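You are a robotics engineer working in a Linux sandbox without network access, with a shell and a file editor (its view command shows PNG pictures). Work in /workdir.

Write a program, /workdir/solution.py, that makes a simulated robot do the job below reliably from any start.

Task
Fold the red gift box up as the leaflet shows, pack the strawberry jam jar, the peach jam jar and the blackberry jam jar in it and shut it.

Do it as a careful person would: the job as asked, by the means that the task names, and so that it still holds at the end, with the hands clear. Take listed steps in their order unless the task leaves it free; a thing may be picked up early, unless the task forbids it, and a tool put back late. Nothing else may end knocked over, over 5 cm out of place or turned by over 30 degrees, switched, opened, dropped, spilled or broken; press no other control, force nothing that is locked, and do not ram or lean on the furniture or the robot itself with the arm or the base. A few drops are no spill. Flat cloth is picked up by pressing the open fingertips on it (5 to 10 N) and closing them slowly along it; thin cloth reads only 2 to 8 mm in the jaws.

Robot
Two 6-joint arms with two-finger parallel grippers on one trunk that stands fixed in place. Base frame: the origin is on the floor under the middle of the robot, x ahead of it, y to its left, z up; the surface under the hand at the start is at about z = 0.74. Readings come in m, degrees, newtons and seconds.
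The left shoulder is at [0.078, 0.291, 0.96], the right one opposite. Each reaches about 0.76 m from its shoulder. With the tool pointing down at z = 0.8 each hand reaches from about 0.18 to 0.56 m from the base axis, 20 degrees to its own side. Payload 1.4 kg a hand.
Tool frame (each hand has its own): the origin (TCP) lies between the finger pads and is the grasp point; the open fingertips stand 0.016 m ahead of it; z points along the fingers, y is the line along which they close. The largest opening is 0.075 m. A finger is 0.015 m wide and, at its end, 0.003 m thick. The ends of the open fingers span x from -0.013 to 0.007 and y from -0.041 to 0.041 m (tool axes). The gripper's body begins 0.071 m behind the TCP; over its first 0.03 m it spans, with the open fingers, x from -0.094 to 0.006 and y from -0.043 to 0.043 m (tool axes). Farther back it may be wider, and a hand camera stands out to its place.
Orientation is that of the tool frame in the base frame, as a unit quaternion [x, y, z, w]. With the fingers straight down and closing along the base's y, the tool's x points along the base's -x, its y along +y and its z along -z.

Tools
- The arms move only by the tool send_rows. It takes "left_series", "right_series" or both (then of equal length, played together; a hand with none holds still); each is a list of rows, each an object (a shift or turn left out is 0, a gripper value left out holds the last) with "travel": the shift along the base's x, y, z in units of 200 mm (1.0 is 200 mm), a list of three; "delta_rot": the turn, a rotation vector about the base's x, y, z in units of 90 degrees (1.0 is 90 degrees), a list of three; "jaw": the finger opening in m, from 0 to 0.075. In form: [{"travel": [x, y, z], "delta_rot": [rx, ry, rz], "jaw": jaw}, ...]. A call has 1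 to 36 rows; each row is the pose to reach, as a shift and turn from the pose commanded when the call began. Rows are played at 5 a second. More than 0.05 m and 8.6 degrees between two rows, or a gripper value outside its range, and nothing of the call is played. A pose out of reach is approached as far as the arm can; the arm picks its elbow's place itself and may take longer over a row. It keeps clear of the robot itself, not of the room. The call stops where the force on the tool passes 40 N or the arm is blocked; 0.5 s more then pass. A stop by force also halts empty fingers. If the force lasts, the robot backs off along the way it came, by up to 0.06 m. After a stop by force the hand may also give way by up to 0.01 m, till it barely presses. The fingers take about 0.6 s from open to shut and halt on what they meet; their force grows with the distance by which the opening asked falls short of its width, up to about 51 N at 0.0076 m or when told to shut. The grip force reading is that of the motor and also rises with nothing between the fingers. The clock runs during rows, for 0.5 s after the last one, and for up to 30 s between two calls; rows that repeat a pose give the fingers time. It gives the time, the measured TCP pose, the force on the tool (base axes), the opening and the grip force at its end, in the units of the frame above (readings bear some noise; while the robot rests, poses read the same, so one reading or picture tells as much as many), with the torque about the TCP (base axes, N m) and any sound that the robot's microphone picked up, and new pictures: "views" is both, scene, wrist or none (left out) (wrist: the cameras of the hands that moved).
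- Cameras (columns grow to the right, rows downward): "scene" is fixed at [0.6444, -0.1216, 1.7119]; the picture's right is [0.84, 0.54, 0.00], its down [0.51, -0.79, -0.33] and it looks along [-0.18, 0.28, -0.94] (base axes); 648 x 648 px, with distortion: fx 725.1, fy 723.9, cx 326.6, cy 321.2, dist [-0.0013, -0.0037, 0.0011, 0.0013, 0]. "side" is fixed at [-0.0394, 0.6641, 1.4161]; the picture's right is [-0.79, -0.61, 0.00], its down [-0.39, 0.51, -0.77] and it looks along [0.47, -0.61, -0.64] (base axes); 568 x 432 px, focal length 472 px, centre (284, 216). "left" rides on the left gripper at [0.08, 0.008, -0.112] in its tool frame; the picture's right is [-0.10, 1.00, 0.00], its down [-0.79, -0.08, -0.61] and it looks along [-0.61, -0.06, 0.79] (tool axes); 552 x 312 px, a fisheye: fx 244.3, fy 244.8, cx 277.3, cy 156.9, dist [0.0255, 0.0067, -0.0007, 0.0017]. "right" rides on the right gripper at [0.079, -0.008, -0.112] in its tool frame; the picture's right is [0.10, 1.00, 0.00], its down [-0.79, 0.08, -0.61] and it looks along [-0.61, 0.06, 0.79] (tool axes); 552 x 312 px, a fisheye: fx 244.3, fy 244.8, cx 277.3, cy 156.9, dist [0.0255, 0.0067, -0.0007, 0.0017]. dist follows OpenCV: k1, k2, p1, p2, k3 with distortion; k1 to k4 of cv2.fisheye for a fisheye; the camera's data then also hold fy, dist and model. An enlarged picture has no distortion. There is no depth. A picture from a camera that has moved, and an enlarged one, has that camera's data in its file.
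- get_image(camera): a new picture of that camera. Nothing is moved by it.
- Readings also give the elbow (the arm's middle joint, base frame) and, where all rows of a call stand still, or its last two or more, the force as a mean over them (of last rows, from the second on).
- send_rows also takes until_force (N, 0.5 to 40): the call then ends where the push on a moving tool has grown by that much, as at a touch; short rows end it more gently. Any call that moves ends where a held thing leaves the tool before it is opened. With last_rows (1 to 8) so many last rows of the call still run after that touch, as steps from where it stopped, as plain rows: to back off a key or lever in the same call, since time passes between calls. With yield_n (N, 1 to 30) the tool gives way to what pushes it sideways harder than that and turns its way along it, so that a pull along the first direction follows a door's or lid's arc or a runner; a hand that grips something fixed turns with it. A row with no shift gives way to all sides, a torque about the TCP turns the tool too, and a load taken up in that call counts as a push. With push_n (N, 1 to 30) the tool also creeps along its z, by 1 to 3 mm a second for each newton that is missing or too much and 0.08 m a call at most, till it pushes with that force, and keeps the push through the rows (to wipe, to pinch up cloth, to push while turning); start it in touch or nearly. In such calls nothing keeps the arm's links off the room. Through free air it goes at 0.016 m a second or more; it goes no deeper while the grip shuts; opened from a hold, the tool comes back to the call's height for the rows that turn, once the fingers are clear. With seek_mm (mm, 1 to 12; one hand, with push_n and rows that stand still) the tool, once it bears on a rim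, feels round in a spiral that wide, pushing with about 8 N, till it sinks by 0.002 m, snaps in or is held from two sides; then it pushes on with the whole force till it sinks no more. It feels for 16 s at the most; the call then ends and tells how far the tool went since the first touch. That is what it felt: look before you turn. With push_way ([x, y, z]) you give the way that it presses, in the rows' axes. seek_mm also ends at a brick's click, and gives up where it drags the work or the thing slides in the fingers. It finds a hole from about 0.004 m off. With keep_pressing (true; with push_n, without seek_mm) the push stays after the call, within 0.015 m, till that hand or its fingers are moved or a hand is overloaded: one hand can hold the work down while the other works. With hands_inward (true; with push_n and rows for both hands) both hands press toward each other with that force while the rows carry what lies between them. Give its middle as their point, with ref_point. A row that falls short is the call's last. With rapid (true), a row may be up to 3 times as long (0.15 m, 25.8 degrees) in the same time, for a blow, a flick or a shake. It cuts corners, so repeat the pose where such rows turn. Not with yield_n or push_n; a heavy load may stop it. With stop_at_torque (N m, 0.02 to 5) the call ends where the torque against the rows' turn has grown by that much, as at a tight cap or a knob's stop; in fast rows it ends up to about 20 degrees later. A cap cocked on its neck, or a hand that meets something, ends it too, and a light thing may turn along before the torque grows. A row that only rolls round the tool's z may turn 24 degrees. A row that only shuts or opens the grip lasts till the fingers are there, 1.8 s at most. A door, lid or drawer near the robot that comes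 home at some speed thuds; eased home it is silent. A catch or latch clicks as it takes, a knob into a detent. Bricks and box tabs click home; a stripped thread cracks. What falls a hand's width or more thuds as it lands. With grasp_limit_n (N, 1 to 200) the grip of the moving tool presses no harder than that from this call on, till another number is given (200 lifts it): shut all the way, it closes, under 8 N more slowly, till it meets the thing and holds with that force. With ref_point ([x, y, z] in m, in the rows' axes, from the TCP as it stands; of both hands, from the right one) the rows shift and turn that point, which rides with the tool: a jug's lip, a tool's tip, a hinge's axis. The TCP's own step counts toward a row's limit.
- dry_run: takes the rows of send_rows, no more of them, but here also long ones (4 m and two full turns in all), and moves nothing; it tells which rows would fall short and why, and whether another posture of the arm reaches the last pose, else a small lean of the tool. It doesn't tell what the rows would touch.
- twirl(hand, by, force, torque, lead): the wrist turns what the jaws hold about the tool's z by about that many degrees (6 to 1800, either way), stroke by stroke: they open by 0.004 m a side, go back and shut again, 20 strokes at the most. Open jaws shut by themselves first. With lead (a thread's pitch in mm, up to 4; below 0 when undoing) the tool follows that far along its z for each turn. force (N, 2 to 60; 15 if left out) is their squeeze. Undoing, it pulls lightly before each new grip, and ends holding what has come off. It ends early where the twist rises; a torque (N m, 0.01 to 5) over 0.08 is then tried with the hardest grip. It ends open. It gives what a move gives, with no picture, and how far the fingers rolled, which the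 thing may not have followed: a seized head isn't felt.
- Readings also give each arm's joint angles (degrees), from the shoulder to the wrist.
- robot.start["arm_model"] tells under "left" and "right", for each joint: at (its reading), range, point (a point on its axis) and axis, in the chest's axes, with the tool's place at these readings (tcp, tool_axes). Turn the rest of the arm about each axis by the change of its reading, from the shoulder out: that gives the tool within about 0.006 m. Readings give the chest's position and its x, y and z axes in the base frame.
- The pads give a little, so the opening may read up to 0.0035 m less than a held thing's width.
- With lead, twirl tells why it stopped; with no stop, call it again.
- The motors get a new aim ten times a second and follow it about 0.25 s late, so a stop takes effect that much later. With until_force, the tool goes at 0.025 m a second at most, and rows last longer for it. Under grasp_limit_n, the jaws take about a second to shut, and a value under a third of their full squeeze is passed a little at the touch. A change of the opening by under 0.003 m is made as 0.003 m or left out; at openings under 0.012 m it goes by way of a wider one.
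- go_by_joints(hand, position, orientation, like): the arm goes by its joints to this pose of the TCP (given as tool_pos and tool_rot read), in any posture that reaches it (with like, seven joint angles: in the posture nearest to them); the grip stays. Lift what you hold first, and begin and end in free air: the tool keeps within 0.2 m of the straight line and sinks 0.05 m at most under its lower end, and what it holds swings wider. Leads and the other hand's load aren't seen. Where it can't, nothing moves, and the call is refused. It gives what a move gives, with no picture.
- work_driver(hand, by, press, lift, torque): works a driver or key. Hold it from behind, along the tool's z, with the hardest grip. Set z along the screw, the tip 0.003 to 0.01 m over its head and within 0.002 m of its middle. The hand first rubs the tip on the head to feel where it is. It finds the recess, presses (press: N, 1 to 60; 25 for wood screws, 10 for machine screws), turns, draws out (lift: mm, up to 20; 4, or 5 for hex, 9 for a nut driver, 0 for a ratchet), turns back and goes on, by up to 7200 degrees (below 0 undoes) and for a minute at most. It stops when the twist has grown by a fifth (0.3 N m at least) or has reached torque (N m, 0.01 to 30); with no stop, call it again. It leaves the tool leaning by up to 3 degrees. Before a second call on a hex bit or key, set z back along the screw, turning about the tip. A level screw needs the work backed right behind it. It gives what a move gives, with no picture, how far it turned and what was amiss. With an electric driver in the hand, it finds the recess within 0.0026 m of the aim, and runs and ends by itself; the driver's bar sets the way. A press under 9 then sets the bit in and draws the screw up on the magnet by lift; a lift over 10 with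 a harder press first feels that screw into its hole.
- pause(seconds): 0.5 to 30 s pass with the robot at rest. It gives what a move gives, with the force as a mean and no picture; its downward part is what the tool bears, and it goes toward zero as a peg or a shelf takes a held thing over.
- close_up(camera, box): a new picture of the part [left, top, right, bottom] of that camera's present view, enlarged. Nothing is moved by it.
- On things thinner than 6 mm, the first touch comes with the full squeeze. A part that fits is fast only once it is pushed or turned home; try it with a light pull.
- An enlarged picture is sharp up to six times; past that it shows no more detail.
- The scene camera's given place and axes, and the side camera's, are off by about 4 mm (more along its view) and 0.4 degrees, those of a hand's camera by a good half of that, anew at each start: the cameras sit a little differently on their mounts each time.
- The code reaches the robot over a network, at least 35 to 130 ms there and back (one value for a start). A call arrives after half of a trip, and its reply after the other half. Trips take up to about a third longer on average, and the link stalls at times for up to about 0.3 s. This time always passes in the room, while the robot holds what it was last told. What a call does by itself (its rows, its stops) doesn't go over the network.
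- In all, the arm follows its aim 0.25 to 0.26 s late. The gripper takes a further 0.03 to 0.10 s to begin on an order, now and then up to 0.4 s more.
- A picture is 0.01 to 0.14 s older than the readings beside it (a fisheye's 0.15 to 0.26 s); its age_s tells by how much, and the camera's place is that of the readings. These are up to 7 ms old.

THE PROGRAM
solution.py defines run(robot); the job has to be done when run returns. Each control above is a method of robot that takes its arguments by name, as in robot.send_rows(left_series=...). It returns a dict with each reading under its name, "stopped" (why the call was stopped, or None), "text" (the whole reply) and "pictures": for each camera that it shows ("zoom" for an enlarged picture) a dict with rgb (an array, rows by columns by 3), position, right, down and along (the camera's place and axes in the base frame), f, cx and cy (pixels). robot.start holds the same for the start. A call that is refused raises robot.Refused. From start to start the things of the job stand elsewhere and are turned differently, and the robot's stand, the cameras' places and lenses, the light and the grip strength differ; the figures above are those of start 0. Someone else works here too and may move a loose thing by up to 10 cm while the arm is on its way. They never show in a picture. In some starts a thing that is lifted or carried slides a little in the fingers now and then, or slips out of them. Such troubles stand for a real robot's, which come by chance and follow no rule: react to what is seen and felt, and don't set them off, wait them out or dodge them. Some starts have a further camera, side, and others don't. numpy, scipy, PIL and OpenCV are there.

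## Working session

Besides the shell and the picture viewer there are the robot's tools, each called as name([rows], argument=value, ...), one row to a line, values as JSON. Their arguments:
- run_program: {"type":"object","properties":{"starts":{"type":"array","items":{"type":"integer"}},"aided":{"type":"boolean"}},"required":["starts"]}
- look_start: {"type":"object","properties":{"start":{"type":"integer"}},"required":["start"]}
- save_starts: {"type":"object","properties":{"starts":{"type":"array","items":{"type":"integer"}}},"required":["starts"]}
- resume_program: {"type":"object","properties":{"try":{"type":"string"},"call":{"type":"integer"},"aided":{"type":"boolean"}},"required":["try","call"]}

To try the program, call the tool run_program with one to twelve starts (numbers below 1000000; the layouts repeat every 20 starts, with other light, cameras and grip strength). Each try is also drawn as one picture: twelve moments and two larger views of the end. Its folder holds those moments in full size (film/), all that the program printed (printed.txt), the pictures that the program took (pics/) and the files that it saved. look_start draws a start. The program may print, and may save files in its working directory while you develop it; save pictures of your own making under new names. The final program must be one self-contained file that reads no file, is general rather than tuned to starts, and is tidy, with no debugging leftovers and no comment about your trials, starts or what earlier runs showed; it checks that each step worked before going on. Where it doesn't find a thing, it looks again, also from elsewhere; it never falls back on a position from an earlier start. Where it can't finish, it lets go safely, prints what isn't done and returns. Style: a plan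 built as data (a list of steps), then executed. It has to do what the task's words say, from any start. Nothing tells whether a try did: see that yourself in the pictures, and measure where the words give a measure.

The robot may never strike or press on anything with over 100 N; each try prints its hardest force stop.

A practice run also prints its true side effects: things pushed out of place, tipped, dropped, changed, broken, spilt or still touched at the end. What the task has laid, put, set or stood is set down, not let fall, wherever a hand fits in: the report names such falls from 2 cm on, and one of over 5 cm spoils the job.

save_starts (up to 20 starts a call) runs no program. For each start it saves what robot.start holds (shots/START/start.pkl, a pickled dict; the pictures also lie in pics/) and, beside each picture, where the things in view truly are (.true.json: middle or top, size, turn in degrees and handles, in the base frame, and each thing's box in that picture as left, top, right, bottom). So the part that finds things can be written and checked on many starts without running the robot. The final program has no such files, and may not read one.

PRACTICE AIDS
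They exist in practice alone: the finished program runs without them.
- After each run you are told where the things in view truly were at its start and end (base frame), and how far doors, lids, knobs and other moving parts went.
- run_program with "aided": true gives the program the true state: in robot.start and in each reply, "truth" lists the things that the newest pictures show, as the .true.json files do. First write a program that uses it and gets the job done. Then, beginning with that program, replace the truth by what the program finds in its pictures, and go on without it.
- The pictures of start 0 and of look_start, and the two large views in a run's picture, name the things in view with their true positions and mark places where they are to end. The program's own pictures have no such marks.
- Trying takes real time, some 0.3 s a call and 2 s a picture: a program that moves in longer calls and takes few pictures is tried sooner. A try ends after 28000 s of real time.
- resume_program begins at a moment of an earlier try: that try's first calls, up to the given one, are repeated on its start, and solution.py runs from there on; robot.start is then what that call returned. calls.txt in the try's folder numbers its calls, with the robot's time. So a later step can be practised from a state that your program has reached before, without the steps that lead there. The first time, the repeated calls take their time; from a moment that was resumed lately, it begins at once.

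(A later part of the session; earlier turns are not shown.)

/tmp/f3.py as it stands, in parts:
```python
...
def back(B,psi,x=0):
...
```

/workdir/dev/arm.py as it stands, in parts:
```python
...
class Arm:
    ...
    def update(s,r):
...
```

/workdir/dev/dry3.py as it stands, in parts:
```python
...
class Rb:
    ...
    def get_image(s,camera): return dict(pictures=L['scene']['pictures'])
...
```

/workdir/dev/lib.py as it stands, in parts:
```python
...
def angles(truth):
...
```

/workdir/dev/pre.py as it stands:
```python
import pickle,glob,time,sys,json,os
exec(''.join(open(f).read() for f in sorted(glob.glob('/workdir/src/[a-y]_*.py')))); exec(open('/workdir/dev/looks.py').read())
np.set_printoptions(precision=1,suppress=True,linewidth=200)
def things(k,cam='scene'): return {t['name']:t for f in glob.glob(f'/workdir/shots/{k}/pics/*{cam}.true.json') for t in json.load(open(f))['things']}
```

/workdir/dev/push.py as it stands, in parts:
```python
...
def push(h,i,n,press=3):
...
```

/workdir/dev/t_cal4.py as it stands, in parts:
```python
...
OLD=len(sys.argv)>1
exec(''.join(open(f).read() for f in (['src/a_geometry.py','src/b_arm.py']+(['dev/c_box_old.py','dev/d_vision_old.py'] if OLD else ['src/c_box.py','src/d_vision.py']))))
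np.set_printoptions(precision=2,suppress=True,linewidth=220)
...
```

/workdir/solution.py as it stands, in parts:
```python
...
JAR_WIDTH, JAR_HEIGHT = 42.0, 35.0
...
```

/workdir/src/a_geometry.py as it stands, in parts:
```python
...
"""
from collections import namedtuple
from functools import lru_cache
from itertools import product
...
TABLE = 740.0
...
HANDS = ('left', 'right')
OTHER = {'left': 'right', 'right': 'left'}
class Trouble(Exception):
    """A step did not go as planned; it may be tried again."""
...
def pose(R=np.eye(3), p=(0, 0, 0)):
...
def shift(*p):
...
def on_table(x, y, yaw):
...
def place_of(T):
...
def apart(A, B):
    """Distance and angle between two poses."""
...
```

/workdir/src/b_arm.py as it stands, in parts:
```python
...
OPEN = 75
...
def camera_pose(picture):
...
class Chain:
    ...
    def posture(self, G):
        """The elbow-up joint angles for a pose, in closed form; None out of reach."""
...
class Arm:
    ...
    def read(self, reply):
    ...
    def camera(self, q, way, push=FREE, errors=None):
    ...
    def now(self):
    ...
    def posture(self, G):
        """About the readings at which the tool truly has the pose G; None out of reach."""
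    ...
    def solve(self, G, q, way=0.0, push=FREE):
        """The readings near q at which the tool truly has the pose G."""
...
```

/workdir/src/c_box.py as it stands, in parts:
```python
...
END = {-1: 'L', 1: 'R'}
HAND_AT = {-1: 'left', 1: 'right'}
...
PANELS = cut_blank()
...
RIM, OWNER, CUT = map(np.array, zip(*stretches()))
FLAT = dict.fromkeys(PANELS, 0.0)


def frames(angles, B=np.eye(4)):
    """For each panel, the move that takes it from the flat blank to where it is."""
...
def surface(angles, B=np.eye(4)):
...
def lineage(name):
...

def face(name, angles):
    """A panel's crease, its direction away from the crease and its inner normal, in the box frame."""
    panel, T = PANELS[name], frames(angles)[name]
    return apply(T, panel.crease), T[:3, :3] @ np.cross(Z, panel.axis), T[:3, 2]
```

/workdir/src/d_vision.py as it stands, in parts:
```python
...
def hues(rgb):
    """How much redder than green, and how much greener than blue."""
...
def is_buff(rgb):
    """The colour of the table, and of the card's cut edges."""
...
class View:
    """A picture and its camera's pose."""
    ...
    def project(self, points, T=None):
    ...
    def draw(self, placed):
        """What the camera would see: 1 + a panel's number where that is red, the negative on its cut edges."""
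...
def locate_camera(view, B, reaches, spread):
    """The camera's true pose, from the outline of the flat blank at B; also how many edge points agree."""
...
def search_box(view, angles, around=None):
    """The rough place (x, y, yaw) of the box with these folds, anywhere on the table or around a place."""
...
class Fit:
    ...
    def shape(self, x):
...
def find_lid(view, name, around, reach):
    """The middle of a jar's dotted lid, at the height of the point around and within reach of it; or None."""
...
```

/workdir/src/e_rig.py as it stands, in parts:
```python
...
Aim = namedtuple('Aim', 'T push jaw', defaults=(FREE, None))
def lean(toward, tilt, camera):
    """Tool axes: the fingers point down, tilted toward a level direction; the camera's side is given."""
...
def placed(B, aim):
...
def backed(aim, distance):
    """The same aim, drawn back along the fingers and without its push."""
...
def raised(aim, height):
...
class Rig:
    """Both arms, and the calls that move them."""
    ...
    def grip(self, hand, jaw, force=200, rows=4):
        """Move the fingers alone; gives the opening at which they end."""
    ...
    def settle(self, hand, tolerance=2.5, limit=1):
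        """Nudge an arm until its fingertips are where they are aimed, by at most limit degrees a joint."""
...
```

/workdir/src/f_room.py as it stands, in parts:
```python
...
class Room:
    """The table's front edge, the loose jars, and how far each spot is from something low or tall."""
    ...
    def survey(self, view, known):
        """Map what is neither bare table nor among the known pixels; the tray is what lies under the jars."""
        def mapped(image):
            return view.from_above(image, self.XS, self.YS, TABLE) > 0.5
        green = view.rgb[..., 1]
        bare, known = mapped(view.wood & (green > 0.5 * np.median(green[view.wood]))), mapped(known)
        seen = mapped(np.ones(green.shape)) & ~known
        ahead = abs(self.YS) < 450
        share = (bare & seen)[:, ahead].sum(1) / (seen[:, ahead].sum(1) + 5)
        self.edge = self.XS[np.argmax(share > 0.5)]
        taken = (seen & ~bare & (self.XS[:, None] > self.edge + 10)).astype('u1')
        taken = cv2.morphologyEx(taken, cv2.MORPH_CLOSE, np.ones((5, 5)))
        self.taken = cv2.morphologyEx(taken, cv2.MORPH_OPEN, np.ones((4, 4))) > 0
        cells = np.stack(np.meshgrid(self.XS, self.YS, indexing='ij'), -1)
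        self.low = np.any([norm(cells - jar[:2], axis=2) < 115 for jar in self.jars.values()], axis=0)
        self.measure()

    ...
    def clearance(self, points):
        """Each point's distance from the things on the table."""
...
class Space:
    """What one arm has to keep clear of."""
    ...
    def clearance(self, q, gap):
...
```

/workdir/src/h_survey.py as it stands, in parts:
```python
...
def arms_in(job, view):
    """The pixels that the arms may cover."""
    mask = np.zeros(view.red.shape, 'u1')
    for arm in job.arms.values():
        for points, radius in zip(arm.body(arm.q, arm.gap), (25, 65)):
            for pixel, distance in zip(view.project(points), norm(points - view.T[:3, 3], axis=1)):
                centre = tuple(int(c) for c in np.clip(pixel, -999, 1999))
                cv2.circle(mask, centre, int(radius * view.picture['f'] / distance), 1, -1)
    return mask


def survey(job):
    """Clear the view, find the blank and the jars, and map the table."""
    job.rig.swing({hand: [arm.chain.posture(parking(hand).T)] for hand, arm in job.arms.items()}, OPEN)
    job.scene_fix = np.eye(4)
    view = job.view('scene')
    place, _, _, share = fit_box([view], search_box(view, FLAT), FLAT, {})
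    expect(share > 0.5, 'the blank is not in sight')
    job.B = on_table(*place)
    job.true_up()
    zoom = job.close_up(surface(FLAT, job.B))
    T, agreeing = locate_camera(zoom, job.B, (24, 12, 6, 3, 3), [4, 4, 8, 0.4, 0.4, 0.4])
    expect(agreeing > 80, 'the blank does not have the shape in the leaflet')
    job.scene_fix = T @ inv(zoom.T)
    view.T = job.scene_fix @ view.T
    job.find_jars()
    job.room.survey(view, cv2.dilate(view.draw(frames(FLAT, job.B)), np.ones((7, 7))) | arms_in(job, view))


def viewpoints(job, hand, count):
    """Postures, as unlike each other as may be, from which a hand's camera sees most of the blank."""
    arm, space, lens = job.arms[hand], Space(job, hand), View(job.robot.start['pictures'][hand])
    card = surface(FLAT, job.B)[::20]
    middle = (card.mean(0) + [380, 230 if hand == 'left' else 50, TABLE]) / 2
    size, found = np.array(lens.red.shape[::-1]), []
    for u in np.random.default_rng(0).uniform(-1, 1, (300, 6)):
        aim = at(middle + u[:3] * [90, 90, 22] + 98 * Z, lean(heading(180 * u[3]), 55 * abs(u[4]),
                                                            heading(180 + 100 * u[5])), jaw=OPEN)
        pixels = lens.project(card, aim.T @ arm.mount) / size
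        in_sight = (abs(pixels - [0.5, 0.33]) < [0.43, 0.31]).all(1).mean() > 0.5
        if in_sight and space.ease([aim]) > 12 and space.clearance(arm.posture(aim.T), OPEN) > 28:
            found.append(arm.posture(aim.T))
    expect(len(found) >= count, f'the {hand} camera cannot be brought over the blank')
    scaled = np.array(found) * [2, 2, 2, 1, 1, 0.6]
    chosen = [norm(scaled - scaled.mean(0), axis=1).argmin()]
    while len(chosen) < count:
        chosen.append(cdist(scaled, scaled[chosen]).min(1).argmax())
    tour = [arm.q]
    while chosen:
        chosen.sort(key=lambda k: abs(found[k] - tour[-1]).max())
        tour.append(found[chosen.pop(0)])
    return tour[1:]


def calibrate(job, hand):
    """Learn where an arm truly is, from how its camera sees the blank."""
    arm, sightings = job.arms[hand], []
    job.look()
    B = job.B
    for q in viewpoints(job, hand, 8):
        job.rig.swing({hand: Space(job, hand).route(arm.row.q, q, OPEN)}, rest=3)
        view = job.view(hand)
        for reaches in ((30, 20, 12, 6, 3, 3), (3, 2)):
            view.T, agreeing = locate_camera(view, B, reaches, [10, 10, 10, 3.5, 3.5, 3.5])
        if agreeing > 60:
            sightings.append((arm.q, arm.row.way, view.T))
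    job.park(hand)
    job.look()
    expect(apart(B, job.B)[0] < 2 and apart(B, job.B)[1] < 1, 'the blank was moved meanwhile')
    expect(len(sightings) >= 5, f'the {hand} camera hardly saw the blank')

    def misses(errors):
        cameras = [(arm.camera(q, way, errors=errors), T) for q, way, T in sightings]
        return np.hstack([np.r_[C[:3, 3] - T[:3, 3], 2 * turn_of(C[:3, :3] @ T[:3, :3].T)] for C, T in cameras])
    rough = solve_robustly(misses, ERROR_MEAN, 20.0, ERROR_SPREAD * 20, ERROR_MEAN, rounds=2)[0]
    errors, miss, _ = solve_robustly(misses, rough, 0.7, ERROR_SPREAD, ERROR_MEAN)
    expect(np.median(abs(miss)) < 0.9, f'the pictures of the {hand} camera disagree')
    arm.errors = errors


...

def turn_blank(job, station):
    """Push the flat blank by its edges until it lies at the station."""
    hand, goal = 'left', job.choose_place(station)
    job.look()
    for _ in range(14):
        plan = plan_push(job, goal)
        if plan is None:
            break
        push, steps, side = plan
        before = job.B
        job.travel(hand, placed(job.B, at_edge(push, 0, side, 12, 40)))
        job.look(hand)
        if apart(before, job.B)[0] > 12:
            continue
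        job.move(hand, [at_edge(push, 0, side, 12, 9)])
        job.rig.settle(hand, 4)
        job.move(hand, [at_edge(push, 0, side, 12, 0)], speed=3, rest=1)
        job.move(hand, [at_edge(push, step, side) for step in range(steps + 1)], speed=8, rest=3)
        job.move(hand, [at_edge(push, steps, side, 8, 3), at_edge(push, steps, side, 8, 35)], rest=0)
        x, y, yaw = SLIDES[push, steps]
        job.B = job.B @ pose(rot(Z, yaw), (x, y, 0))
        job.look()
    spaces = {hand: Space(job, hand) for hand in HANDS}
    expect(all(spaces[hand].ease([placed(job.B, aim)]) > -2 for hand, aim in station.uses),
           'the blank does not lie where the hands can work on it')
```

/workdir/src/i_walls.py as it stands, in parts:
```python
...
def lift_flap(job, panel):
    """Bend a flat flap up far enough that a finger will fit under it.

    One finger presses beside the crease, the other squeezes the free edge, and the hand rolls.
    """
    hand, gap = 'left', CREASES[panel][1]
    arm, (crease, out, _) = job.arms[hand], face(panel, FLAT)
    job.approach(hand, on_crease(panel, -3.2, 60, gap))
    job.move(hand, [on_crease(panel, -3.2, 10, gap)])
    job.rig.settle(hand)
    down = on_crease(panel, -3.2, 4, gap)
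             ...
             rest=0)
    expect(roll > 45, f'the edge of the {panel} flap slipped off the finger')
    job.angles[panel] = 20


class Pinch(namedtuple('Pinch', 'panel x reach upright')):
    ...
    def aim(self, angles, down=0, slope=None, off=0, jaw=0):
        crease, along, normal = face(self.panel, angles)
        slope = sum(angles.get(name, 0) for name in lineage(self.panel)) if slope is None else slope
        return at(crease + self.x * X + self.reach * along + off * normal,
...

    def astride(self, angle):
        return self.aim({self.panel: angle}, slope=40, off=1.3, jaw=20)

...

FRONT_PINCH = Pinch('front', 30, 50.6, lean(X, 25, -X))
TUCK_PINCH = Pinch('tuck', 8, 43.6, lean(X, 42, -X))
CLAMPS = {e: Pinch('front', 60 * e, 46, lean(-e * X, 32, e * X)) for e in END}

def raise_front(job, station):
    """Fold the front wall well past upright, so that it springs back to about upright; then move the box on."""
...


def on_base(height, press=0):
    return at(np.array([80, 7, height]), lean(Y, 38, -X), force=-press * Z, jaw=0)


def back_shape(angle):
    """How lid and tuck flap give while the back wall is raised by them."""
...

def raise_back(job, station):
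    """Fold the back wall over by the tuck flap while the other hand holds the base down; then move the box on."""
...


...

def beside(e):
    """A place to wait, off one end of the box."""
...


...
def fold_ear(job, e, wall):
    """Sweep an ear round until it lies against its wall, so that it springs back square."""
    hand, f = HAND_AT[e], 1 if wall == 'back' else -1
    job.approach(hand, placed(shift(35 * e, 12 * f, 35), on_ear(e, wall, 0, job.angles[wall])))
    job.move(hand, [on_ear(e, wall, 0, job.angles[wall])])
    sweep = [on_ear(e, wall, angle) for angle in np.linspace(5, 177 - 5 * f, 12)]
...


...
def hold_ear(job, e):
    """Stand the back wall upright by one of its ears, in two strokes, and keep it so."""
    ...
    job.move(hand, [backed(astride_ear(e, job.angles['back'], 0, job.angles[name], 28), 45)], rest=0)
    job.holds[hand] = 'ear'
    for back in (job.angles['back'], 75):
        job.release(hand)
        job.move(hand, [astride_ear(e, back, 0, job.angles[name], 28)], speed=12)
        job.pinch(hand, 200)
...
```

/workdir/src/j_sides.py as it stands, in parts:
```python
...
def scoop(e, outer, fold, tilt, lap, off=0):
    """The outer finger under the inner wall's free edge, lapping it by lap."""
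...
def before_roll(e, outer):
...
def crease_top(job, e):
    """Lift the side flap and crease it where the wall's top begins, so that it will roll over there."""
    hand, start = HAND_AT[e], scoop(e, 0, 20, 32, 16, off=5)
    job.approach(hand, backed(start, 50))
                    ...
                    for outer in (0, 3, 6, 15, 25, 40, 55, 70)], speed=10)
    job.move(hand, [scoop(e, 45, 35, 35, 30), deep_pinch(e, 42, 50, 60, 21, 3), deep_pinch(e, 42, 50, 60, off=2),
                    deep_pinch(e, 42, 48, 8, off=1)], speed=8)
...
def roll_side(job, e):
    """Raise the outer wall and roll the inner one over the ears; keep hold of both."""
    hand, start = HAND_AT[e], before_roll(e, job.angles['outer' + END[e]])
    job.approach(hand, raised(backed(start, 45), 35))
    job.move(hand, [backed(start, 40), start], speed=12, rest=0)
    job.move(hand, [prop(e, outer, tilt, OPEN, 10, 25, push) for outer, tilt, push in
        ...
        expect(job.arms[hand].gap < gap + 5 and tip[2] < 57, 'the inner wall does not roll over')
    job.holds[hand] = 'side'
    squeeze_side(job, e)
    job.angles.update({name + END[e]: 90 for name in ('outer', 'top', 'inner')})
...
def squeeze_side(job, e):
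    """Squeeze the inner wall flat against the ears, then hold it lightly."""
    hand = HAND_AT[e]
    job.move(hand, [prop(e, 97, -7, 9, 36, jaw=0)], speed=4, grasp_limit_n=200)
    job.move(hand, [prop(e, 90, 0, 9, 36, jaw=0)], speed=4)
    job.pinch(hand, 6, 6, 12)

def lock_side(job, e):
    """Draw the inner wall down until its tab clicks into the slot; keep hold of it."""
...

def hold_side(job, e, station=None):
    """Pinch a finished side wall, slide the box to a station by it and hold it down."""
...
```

```bash
cd /workdir
mkdir -p dev/old2; cp src/*.py dev/old2/
python3 - <<'E'
import re
def sub(f,a,b,n=1):
    s=open(f).read(); assert a in s,(f,a); open(f,'w').write(s.replace(a,b) if n==0 else s.replace(a,b,n))
sub('src/c_box.py',"FLAT = dict.fromkeys(PANELS, 0.0)\n","FLAT = {}       # the angles of the folds, by panel; one that is left out is flat\n")
sub('src/c_box.py',"def face(name, angles):",'''def slope_of(name, angles):
    return sum(angles.get(panel, 0) for panel in lineage(name))


def face(name, angles):''')
sub('src/f_room.py','''        green = view.rgb[..., 1]
        bare, known = mapped(view.wood & (green > 0.5 * np.median(green[view.wood]))), mapped(known)
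        seen = mapped(np.ones(green.shape)) & ~known
''','''        buff = is_buff(view.rgb)
        warm, yellow, green = (c / np.median(c[buff]) for c in (hues(view.rgb)[0] + 1, hues(view.rgb)[1], view.rgb[..., 1]))
        bare = mapped(buff & (warm < 1.085) & (yellow > 0.62) & (green > 0.5))
        seen = mapped(np.ones(buff.shape)) & ~mapped(known)
''')
sub('src/a_geometry.py',"from collections import namedtuple\n","from collections import Counter, namedtuple\nfrom contextlib import suppress\n")
E
cat > src/g_job.py <<'E'
# ---------------------------------------------------------------- the job

Hold = namedtuple('Hold', 'what way_out', defaults=(None,))
Station = namedtuple('Station', 'place angles uses')    # where the box is wanted, its shape, the hands' poses there


def expect(fact, otherwise):
    if not fact:
        raise Trouble(otherwise)


def parking(hand):
    s = 1 if hand == 'left' else -1
    return Aim(pose(lean(X, 0, (-0.6, -0.8 * s)), (230, 540 * s, 980)))


def lookout(hand):
    s = 1 if hand == 'left' else -1
    return Aim(pose(lean(X, 0, (-0.8, 0.6 * s)), (330, 300 * s, 1010)))


class Job:
    """What the robot knows, and the moves that the steps share.  Aims are given in the box frame."""

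    def __init__(self, robot):
        self.robot, self.rig, self.room = robot, Rig(robot), Room()
        self.arms = self.rig.arms
        self.scene, self.scene_fix = robot.start['pictures']['scene'], np.eye(4)
        self.B, self.angles = None, dict(FLAT)
        self.locked = set()         # the folds that cannot move any more
        self.home = None            # the place of the station last gone to, and where the box was put for it
        self.holds = {}             # how each hand is holding the box
        self.jar = None             # the jar in the right hand, and the aim at which it was taken
        self.working = None         # the hand that last went to work
        self.done = set()           # the steps that have run to their end
        self.so_far_so_good = None  # tells whether what the present step builds on still holds

    # ---- looking

    def view(self, camera):
        picture = self.robot.get_image(camera=camera)['pictures'][camera]
        if camera not in HANDS:
            return View(picture, self.scene_fix @ camera_pose(picture))
        arm = self.arms[camera]
        return View(picture, arm.camera(arm.q, arm.row.way, arm.row.push))

    def close_up(self, points):
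        """An enlarged scene picture of these points."""
        whole = View(self.scene, self.scene_fix @ camera_pose(self.scene))
        pixels = whole.project(points)
        half = min(np.ptp(pixels, axis=0).max() / 2 + 14, whole.size.min() / 2 - 1)
        middle = np.clip((pixels.min(0) + pixels.max(0)) / 2, half, whole.size - 1 - half)
        box = [int(edge) for edge in (*(middle - half), *(middle + half))]
        picture = self.robot.close_up(camera='scene', box=box)['pictures']['zoom']
        return View(picture, self.scene_fix @ camera_pose(picture))

    def views_all_round(self):
        """Pictures of the table: from above, then from each free hand, and from above with that hand out of the way."""
        yield self.view('scene')
        for hand in HANDS:
            if hand not in self.holds:
                self.travel(hand, lookout(hand))
                yield self.view(hand)
                self.travel(hand, parking(hand))
                yield self.view('scene')

    def fit_at(self, place, *more_views):
        views = [self.close_up(surface(self.angles, on_table(*place))), *more_views]
        if self.working and not self.arms[self.working].row.push.any():
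            views.append(self.view(self.working))
        return Fit(views, place, self.angles, {name: 2 if name in self.locked else 10 for name in self.angles})

    def look(self):
        """See where the box is and how far its panels are folded; search for it if it is not where it was."""
        last = None if self.B is None else place_of(self.B)
        fit, views = last is not None and self.fit_at(last), self.views_all_round()
        while not fit or fit.share < 0.55:
            view = next(views, None)
            expect(view, 'the box is not in sight')
            fit = self.fit_at(search_box(view, self.angles, last), view)
        self.B, self.angles = fit.B, fit.angles

    def look_for_jar(self, name):
        """The middle of a jar's lid: where it last was, or else anywhere on the table."""
        def closely(top):
            return find_lid(self.close_up(top + [[70, 70, 0], [-70, -70, 0], [70, -70, 0], [-70, 70, 0]]), name, top, 45)
        top = closely(self.room.jars.pop(name)) if name in self.room.jars else None
        for view in self.views_all_round() if top is None else ():
            top = find_lid(view, name, np.array([420, 0, TABLE + 4 + JAR_HEIGHT]), 550)
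            if top is not None and (top := closely(top)) is not None:
                break
        expect(top is not None, f'the {name} jam jar is not in sight')
        self.room.jars[name] = top
        return top

    # ---- moving

    def tool(self, hand):
        return inv(self.B) @ self.arms[hand].now

    def move(self, hand, aims, **options):
        return self.rig.move(hand, [placed(self.B, aim) for aim in aims], **options)

    def travel(self, hand, aim):
        """Go through free air to an aim in the base frame."""
        arm = self.arms[hand]
        q = arm.posture(aim.T)
        expect(q is not None, f'out of the {hand} arm\'s reach')
        route = Space(self, hand).route(arm.row.q, arm.solve(aim.T, q), arm.gap)
        limit = {} if aim.jaw is None else {'grasp_limit_n': 200 if aim.jaw else 10}
        self.rig.swing({hand: route}, aim.jaw, **limit)

    def approach(self, hand, aim):
        """Go to an aim near the box and look; follow the box if it is no longer where it was."""
        self.let_go(hand)
        self.working = hand
        for _ in range(4):
            self.travel(hand, placed(self.B, aim))
            self.look()
            expect(self.so_far_so_good(), 'the box is not as it was left')
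            if apart(self.arms[hand].aim, self.B @ aim.T)[0] < 12:
                return
        raise Trouble('the box does not stay put')

    def park(self, hand):
        self.let_go(hand)
        if apart(self.arms[hand].aim, parking(hand).T)[0] > 60:
            self.travel(hand, parking(hand))
        if self.working == hand:
            self.working = None

    def pinch(self, hand, force, low=1.2, high=4.2):
        """Shut the fingers, and check that they hold something of about this thickness."""
        gap = self.rig.grip(hand, 0, force, rows=5)
        expect(low < gap < high, f'the {hand} fingers shut to {gap:.1f} mm')

    def holding(self, hand):
        return self.holds[hand].what if hand in self.holds else None

    def release(self, hand):
        """Stop pressing, then open the fingers a little."""
        arm = self.arms[hand]
        if arm.row.push.any():
            self.rig.move(hand, [Aim(arm.now)], rest=0)
        if arm.gap > 1:
            wanted = min(arm.gap + 25, OPEN)
            expect(self.rig.grip(hand, wanted) > wanted - 5, f'the {hand} fingers do not open')

    def let_go(self, hand):
        """End a hold and draw back."""
        hold = self.holds.pop(hand, None)
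        if hold and hold.way_out:
            self.move(hand, hold.way_out, speed=10, rest=0, grasp_limit_n=200)
        elif hold:
            self.release(hand)
            self.rig.move(hand, [backed(Aim(self.arms[hand].aim), 55)], speed=14, rest=0)

    def recover(self):
        """Let go of the box, with the working hand first, and see what state it is in."""
        for hand in sorted(HANDS, key=lambda hand: hand != self.working):
            arm = self.arms[hand]
            with suppress(Trouble):
                if self.jar and hand == 'right':
                    self.rig.move(hand, [Aim(shift(0, 0, max(0, TABLE + 105 - arm.now[2, 3])) @ arm.now)])
                elif hand in self.holds or Space(self, hand).clearance(arm.q, arm.gap) < 10:
                    self.holds.setdefault(hand, Hold('nothing'))
                    self.let_go(hand)
        with suppress(Trouble):
            self.look()

    # ---- where the box is put

    def room_for_box(self, B, angles):
        """How far the box at B is from other things, and from tipping off the table."""
        return min(self.room.clearance(surface(angles, B)[::5]).min(), B[0, 3] - self.room.edge - 35)

    def choose_place(self, station):
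        """The place nearest to a station's own at which the box and the arms have room for its work."""
        spaces = {hand: Space(self, hand) for hand in HANDS}
        offsets = np.array(list(product(range(-60, 61, 10), range(-60, 76, 15), (-10, -5, 0, 5, 10))))
        costs = norm(offsets * [0.06, 0.04, 0.25], axis=1)
        best, best_worth = None, -np.inf
        for k in np.argsort(costs):
            B = on_table(*(station.place + offsets[k]))
            worth = min(8, self.room_for_box(B, station.angles) * 2 - 16) - costs[k]
            for hand, aim in station.uses:
                if worth > best_worth:
                    worth = min(worth, spaces[hand].ease([placed(B, aim)]) - costs[k])
            if worth > best_worth:
                best, best_worth = station.place + offsets[k], worth
            if 8 - costs[k] < best_worth:
                break
        return best

    def carry(self, hand, goal):
        """Slide the box to a place, by the hold that a hand has on it."""
        arm, start, space = self.arms[hand], place_of(self.B), Space(self, hand)
        aim = Aim(self.tool(hand) if arm.row.push.any() else inv(self.B) @ arm.aim)

        def way(lead, turn_lead):
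            t = np.linspace(0, 1, 13)[:, None]
            return [on_table(*place) for place in start + (goal - start) * (1 - (1 - t) ** [1, lead, turn_lead])]

        def room(places):
            return min(15, *(min(self.room_for_box(B, self.angles), space.ease([placed(B, aim)]) + 6)
                             for B in places[1:-1]))
        places = max((way(*leads) for leads in ((1, 1), (2, 1), (4, 0.8), (1, 2), (0.7, 3))), key=room)
        try:
            self.rig.move(hand, [placed(shift(0, 0, 2.5) @ B, aim) for B in places] + [placed(places[-1], aim)], speed=15)
        finally:
            self.B = on_table(*place_of(arm.now @ inv(aim.T)))


E
python3 - <<'E'
def sub(f,a,b,n=1):
    s=open(f).read(); assert a in s,(f,a); open(f,'w').write(s.replace(a,b) if n==0 else s.replace(a,b,n))
def between(f,a,b,new):
    s=open(f).read(); i=s.index(a); j=s.index(b,i) if b else len(s); open(f,'w').write(s[:i]+new+s[j:])
f='/workdir/src/h_survey.py'
sub(f,"np.zeros(view.red.shape, 'u1')","np.zeros(view.evidence.shape, 'u1')")
between(f,"    job.scene_fix = np.eye(4)\n","def viewpoints",'''    job.B, job.scene_fix = None, np.eye(4)
    job.look()
    zoom = job.close_up(surface(FLAT, job.B))
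    T, agreeing = locate_camera(zoom, job.B, (12, 6, 3, 3), [4, 4, 8, 0.4, 0.4, 0.4])
    expect(agreeing > 80, 'the blank does not have the shape in the leaflet')
    job.scene_fix = T @ inv(zoom.T)
    for name in LID_HUES:
        job.look_for_jar(name)
    view = job.view('scene')
    blank = (view.draw(frames(FLAT, job.B)) != 0).astype('u1')
    job.room.survey(view, cv2.dilate(blank, np.ones((7, 7))) | arms_in(job, view))


''')
sub(f,"    size, found = np.array(lens.red.shape[::-1]), []\n","    found = []\n")
sub(f,"aim.T @ arm.mount) / size","aim.T @ arm.mount) / lens.size")
sub(f,'''    arm, sightings = job.arms[hand], []
    job.look()
    B = job.B
''','''    arm, sightings, B = job.arms[hand], [], job.B
''')
sub(f,"agreeing > 60:","agreeing > 50:")
sub(f,'''    hand, goal = 'left', job.choose_place(station)
    job.look()
''','''    hand = job.working = 'left'
''')
sub(f,"def turn_blank(job, station):\n    \"\"\"Push the flat blank by its edges until it lies at the station.\"\"\"","def push_blank(job, goal):\n    \"\"\"Push the flat blank by its edges until it lies about at a place.\"\"\"")
sub(f,"job.look(hand)","job.look()")
between(f,"    spaces = {hand: Space(job, hand) for hand in HANDS}\n    expect(all(",None,"\n\n")

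f='/workdir/src/i_walls.py'
sub(f,'''    expect(roll > 45, f'the edge of the {panel} flap slipped off the finger')
    job.angles[panel] = 20
''','''    job.angles[panel] = 22 if roll > 45 else 6
''')
sub(f,"slope = sum(angles.get(name, 0) for name in lineage(self.panel)) if slope is None else slope","slope = slope_of(self.panel, angles) if slope is None else slope")
between(f,"    def astride(self, angle):","FRONT_PINCH =",'''    def astride(self, angles):
        slope = slope_of(self.panel, angles)
        return self.aim(angles, slope=max(slope, 40), off=1.3 * (slope < 40), jaw=20 if slope < 40 else 30)

    def over(self, angles):
        return raised(backed(self.astride(angles), 48), 20)

    def take(self, job, hand):
        """Get the fingers round the flap and shut them; one that lies low is first lifted to 40 degrees."""
        job.approach(hand, self.over(job.angles))
        astride, low = self.astride(job.angles), 40 - slope_of(self.panel, job.angles)
        job.holds[hand] = Hold(self.panel)
        job.move(hand, [backed(astride, 45), backed(astride, 35)])
        job.rig.settle(hand)
        job.move(hand, [astride], speed=8, rest=0)
        if low > 0:
            job.angles[self.panel] += low
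            job.move(hand, [self.aim(job.angles, off=-2.6, jaw=12), self.aim(job.angles, jaw=12)], speed=5)
        job.pinch(hand, 30)


''')
between(f,"def raise_front(","def on_base",'''def raise_front(job):
    """Fold the front wall so far past upright that it springs back to upright; keep hold of it."""
    def swing(start, end, force):
        job.move(hand, [FRONT_PINCH.aim({'front': angle}, np.interp(angle, [90, 128, 148], [2, 4, force]))
                        for angle in np.linspace(start, end, 12)], spin=4, rest=3)
        expect(job.arms[hand].gap > 1.2, 'the front wall slipped out of the fingers')
    hand = 'left'
    FRONT_PINCH.take(job, hand)
    for farthest, force in ((150, 15), (153, 19), (156, 23)):
        swing(job.angles['front'], farthest, force)
        swing(140, 89, 4)
        job.release(hand)
        job.angles['front'] = 84
        job.look()
        job.move(hand, [FRONT_PINCH.aim(job.angles, jaw=12)], speed=8)
        job.pinch(hand, 30)
        if job.angles['front'] > 82:
            break
    job.angles['front'] = 78
    job.move(hand, [FRONT_PINCH.aim(job.angles)], spin=4, rest=0)


''')
between(f,"def raise_back(","def beside",'''def raise_back(job):
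    """Fold the back wall over by the tuck flap while the other hand holds the base down; keep hold of the flap."""
    hand = 'left'
    job.approach('right', on_base(75))
    job.holds['right'] = Hold('base', [on_base(8), backed(on_base(8), 110)])
    job.move('right', [on_base(10)])
    job.move('right', [on_base(5.8), on_base(5.8, 11)], speed=3)
    TUCK_PINCH.take(job, hand)
    job.move(hand, [*(TUCK_PINCH.aim(back_shape(angle)) for angle in np.linspace(job.angles['back'], 102, 28)),
                    TUCK_PINCH.aim(back_shape(104), 5)], spin=4)
    expect(job.arms[hand].gap > 1.2, 'the tuck flap slipped out of the fingers')
    job.angles.update(back_shape(104))
    job.park('right')
    job.move(hand, [TUCK_PINCH.aim(back_shape(angle), 4) for angle in np.linspace(106, 150, 14)], spin=4)
    job.angles.update(back=78, lid=1, tuck=22)
    job.move(hand, [*(TUCK_PINCH.aim(back_shape(angle)) for angle in np.linspace(143, 105, 6)),
                    TUCK_PINCH.aim(job.angles)], spin=4, rest=0)


def clamp_front(job, e):
    """Have one hand pinch the front wall near an end, stand it upright and hold the box down by it."""
    hand, clamp = HAND_AT[e], CLAMPS[e]
    if job.holding(hand) != 'front':
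        job.let_go(OTHER[hand])
        job.travel(OTHER[hand], placed(job.B, beside(-e)))
        clamp.take(job, hand)
    if not job.arms[hand].row.push.any():
        job.move(hand, [clamp.aim(job.angles, 4), clamp.aim({'front': 90}, 8)], speed=4, grasp_limit_n=200)
    job.angles['front'] = 90


def bring(job, station):
    """Get the box to a station: by pushes while it is flat, later by the hold on it or by its front wall."""
    def ease(hand, pinch):
        return Space(job, hand).ease([placed(B, aim) for B in (job.B, on_table(*goal))
                                      for aim in (pinch.over(job.angles), pinch.aim(job.angles))])
    goal, job.home = job.choose_place(station), None
    if job.angles.get('front', 0) < 50:
        push_blank(job, goal)
    elif job.holding(job.working) in ('front', 'tuck', 'side'):
        hand = job.working
        job.park(OTHER[hand])
        job.carry(hand, goal)
        job.let_go(hand)
    else:
        hand, pinch = max([('left', FRONT_PINCH), ('left', CLAMPS[-1]), ('right', CLAMPS[1])][:3 - bool(job.jar)],
                          key=lambda choice: ease(*choice))
        job.let_go(hand)
        job.park(OTHER[hand])
        pinch.take(job, hand)
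        job.carry(hand, goal)
        job.let_go(hand)
    job.look()
    job.home = station.place, job.B
    expect(norm((place_of(job.B) - goal) * [1, 0.7, 2.6]) < 40, 'the box did not get to where it is wanted')


def is_brought(job, station):
    return bool(job.home) and (job.home[0] == station.place).all() and all(np.less(apart(job.home[1], job.B), (28, 11)))


''')
sub(f,'''    hand, f = HAND_AT[e], 1 if wall == 'back' else -1
''','''    hand, f = HAND_AT[e], 1 if wall == 'back' else -1
    clamp_front(job, -e)
''')
sub(f,"    job.holds[hand] = 'ear'\n","    job.holds[hand] = Hold('ear')\n")
sub(f,'''    for back in (job.angles['back'], 75):
        job.release(hand)
''','''    for stroke, back in enumerate((job.angles['back'], 75)):
        if stroke:
            job.release(hand)
''')

f='/workdir/src/j_sides.py'
between(f,"    hand, start = HAND_AT[e], scoop(e, 0, 20, 32, 16, off=5)","    job.move(hand, [scoop(e, 45, 35, 35, 30)",'''    def under_edge():
        return scoop(e, raised_by(), slope_of('inner' + END[e], job.angles) - raised_by() - 3, 32, 16, off=5)

    def raised_by():
        return job.angles['outer' + END[e]] if job.angles['outer' + END[e]] > 8 else 0
    hand = HAND_AT[e]
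    clamp_front(job, -e)
    job.approach(hand, backed(under_edge(), 50))
    job.move(hand, [backed(under_edge(), 20)])
    job.rig.settle(hand)
    job.move(hand, [under_edge()], speed=8, rest=0)
    job.move(hand, [scoop(e, outer, np.interp(outer, [0, 6], [32, 55]), 32, np.interp(outer, [0, 15], [17, 22]))
                    for outer in (0, 3, 6, 15, 25, 40, 55, 70) if outer >= raised_by()], speed=10)
    job.angles['outer' + END[e]] = 28
''')
sub(f,'''    hand, start = HAND_AT[e], before_roll(e, job.angles['outer' + END[e]])
    job.approach(hand, raised(backed(start, 45), 35))
''','''    hand = HAND_AT[e]
    job.approach(hand, raised(backed(before_roll(e, 22), 45), 35))
    start = before_roll(e, job.angles['outer' + END[e]])
''')
sub(f,"    job.holds[hand] = 'side'\n    squeeze_side","    job.holds[hand] = Hold('side')\n    squeeze_side")
between(f,"def hold_side(",None,'''def build_side(job, e):
    """Roll a side wall in and lock it.  For the first, both long walls have to stand upright while it locks."""
    first = not job.locked
    if job.holding(HAND_AT[-e]) != 'side':
        clamp_front(job, -e)
    roll_side(job, e)
    if first:
        hold_ear(job, -e)
    job.working = HAND_AT[e]
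    lock_side(job, e)
    job.locked |= {name + END[e] for name in ('outer', 'top', 'inner', 'front ear', 'back ear')}
    job.angles.update({'top' + END[e]: 84, 'inner' + END[e]: 96})


''')
E
grep -n "earL\|earR" runs/067_start10/log.txt | tail -3 | cut -c1-200; grep -n "topR\|innerR" runs/067_start10/log.txt | tail -2 | cut -c1-200; W=140 sh dev/log.sh 3 4 runs/069_start10 | sed -n 10,32p
```

```text
41:285 616s _run_code/roll_side r(70,-11,42) e(-2,-6,-5) g42.6 frontearR=89 backearR=90 outerR=90 topR=83 innerR=36
47:288 621s _run_code/roll_side r(81,-9,39) e(-6,-2,13) g14.9 topL=82 innerL=98 frontearR=96 backearR=91 outerR=91 topR=78 innerR=89 box -2,1,1,4,2
49:289 622s _run_code/roll_side r(87,-9,35) e(-3,-1,8) g8.6 topL=81 innerL=100 frontearR=90 backearR=90 topR=67 innerR=113 box -2,1,1,1,0
53:291 626s _run_code/roll_side r(86,-9,34) e(-4,-1,6) g9.2 outerR=90 topR=76 innerR=105 box -2,1,1,0,0
55:292 627s _run_code/roll_side r(85,-10,23) e(-4,-3,-4) g9.6 topR=85 innerR=95 box -2,1,1,0,0
52 98s _run_module_as_main/turn_blank l(136,69,50) e(1,-1,0) g0.0 box -53,-4,3,1,0
53 102s turn_blank/travel l(-219,-25,41) e(2,-3,1) g0.0
56 104s _run_module_as_main/turn_blank l(-221,-27,4) e(2,-5,-0) g0.0
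57 105s turn_blank/settle l(-223,-26,2) e(1,-4,-2) g0.0
58 106s turn_blank/settle l(-225,-20,3) e(-1,2,-0) g0.0
59 107s turn_blank/settle l(-224,-23,3) e(1,0,-0) g0.0
60 108s turn_blank/settle l(-224,-22,3) e(-0,-1,-1) g0.0
61 110s _run_module_as_main/turn_blank l(-224,-21,0) e(-1,1,-0) g0.0
62 112s _run_module_as_main/turn_blank l(-214,-26,1) e(-1,2,1) g0.0 box 35,6,6,0,0
63 114s _run_module_as_main/turn_blank l(-222,-20,50) e(-3,8,-0) g0.0 box 36,6,6,1,0
65 118s turn_blank/travel l(145,65,37) e(4,-2,-3) g0.0
68 120s _run_module_as_main/turn_blank l(140,57,0) e(-2,-9,-4) g0.0
69 121s turn_blank/settle l(143,67,1) e(-0,3,-2) g0.0
70 122s turn_blank/settle l(143,67,2) e(1,1,-2) g0.0
71 123s turn_blank/settle l(142,65,2) e(0,-1,-1) g0.0
72 124s turn_blank/settle l(141,64,5) e(-1,-2,2) g0.0
73 125s _run_module_as_main/turn_blank l(142,65,4) e(1,-0,3) g0.0
74 132s _run_module_as_main/turn_blank l(36,76,3) e(1,1,2) g0.0 box -74,-4,6,0,0
75 133s _run_module_as_main/turn_blank l(42,83,51) e(2,8,1) g0.0 box -74,-4,6,0,0
77 136s turn_blank/travel l(144,63,37) e(4,-4,-3) g0.0
80 137s _run_module_as_main/turn_blank l(138,55,2) e(-3,-11,-2) g0.0 topR=1
81 138s turn_blank/settle l(141,54,2) e(-2,-6,-2) g0.0 box 1,2,1,1,0
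82 139s turn_blank/settle l(142,65,2) e(0,5,-1) g0.0 box 2,2,1,1,0
```

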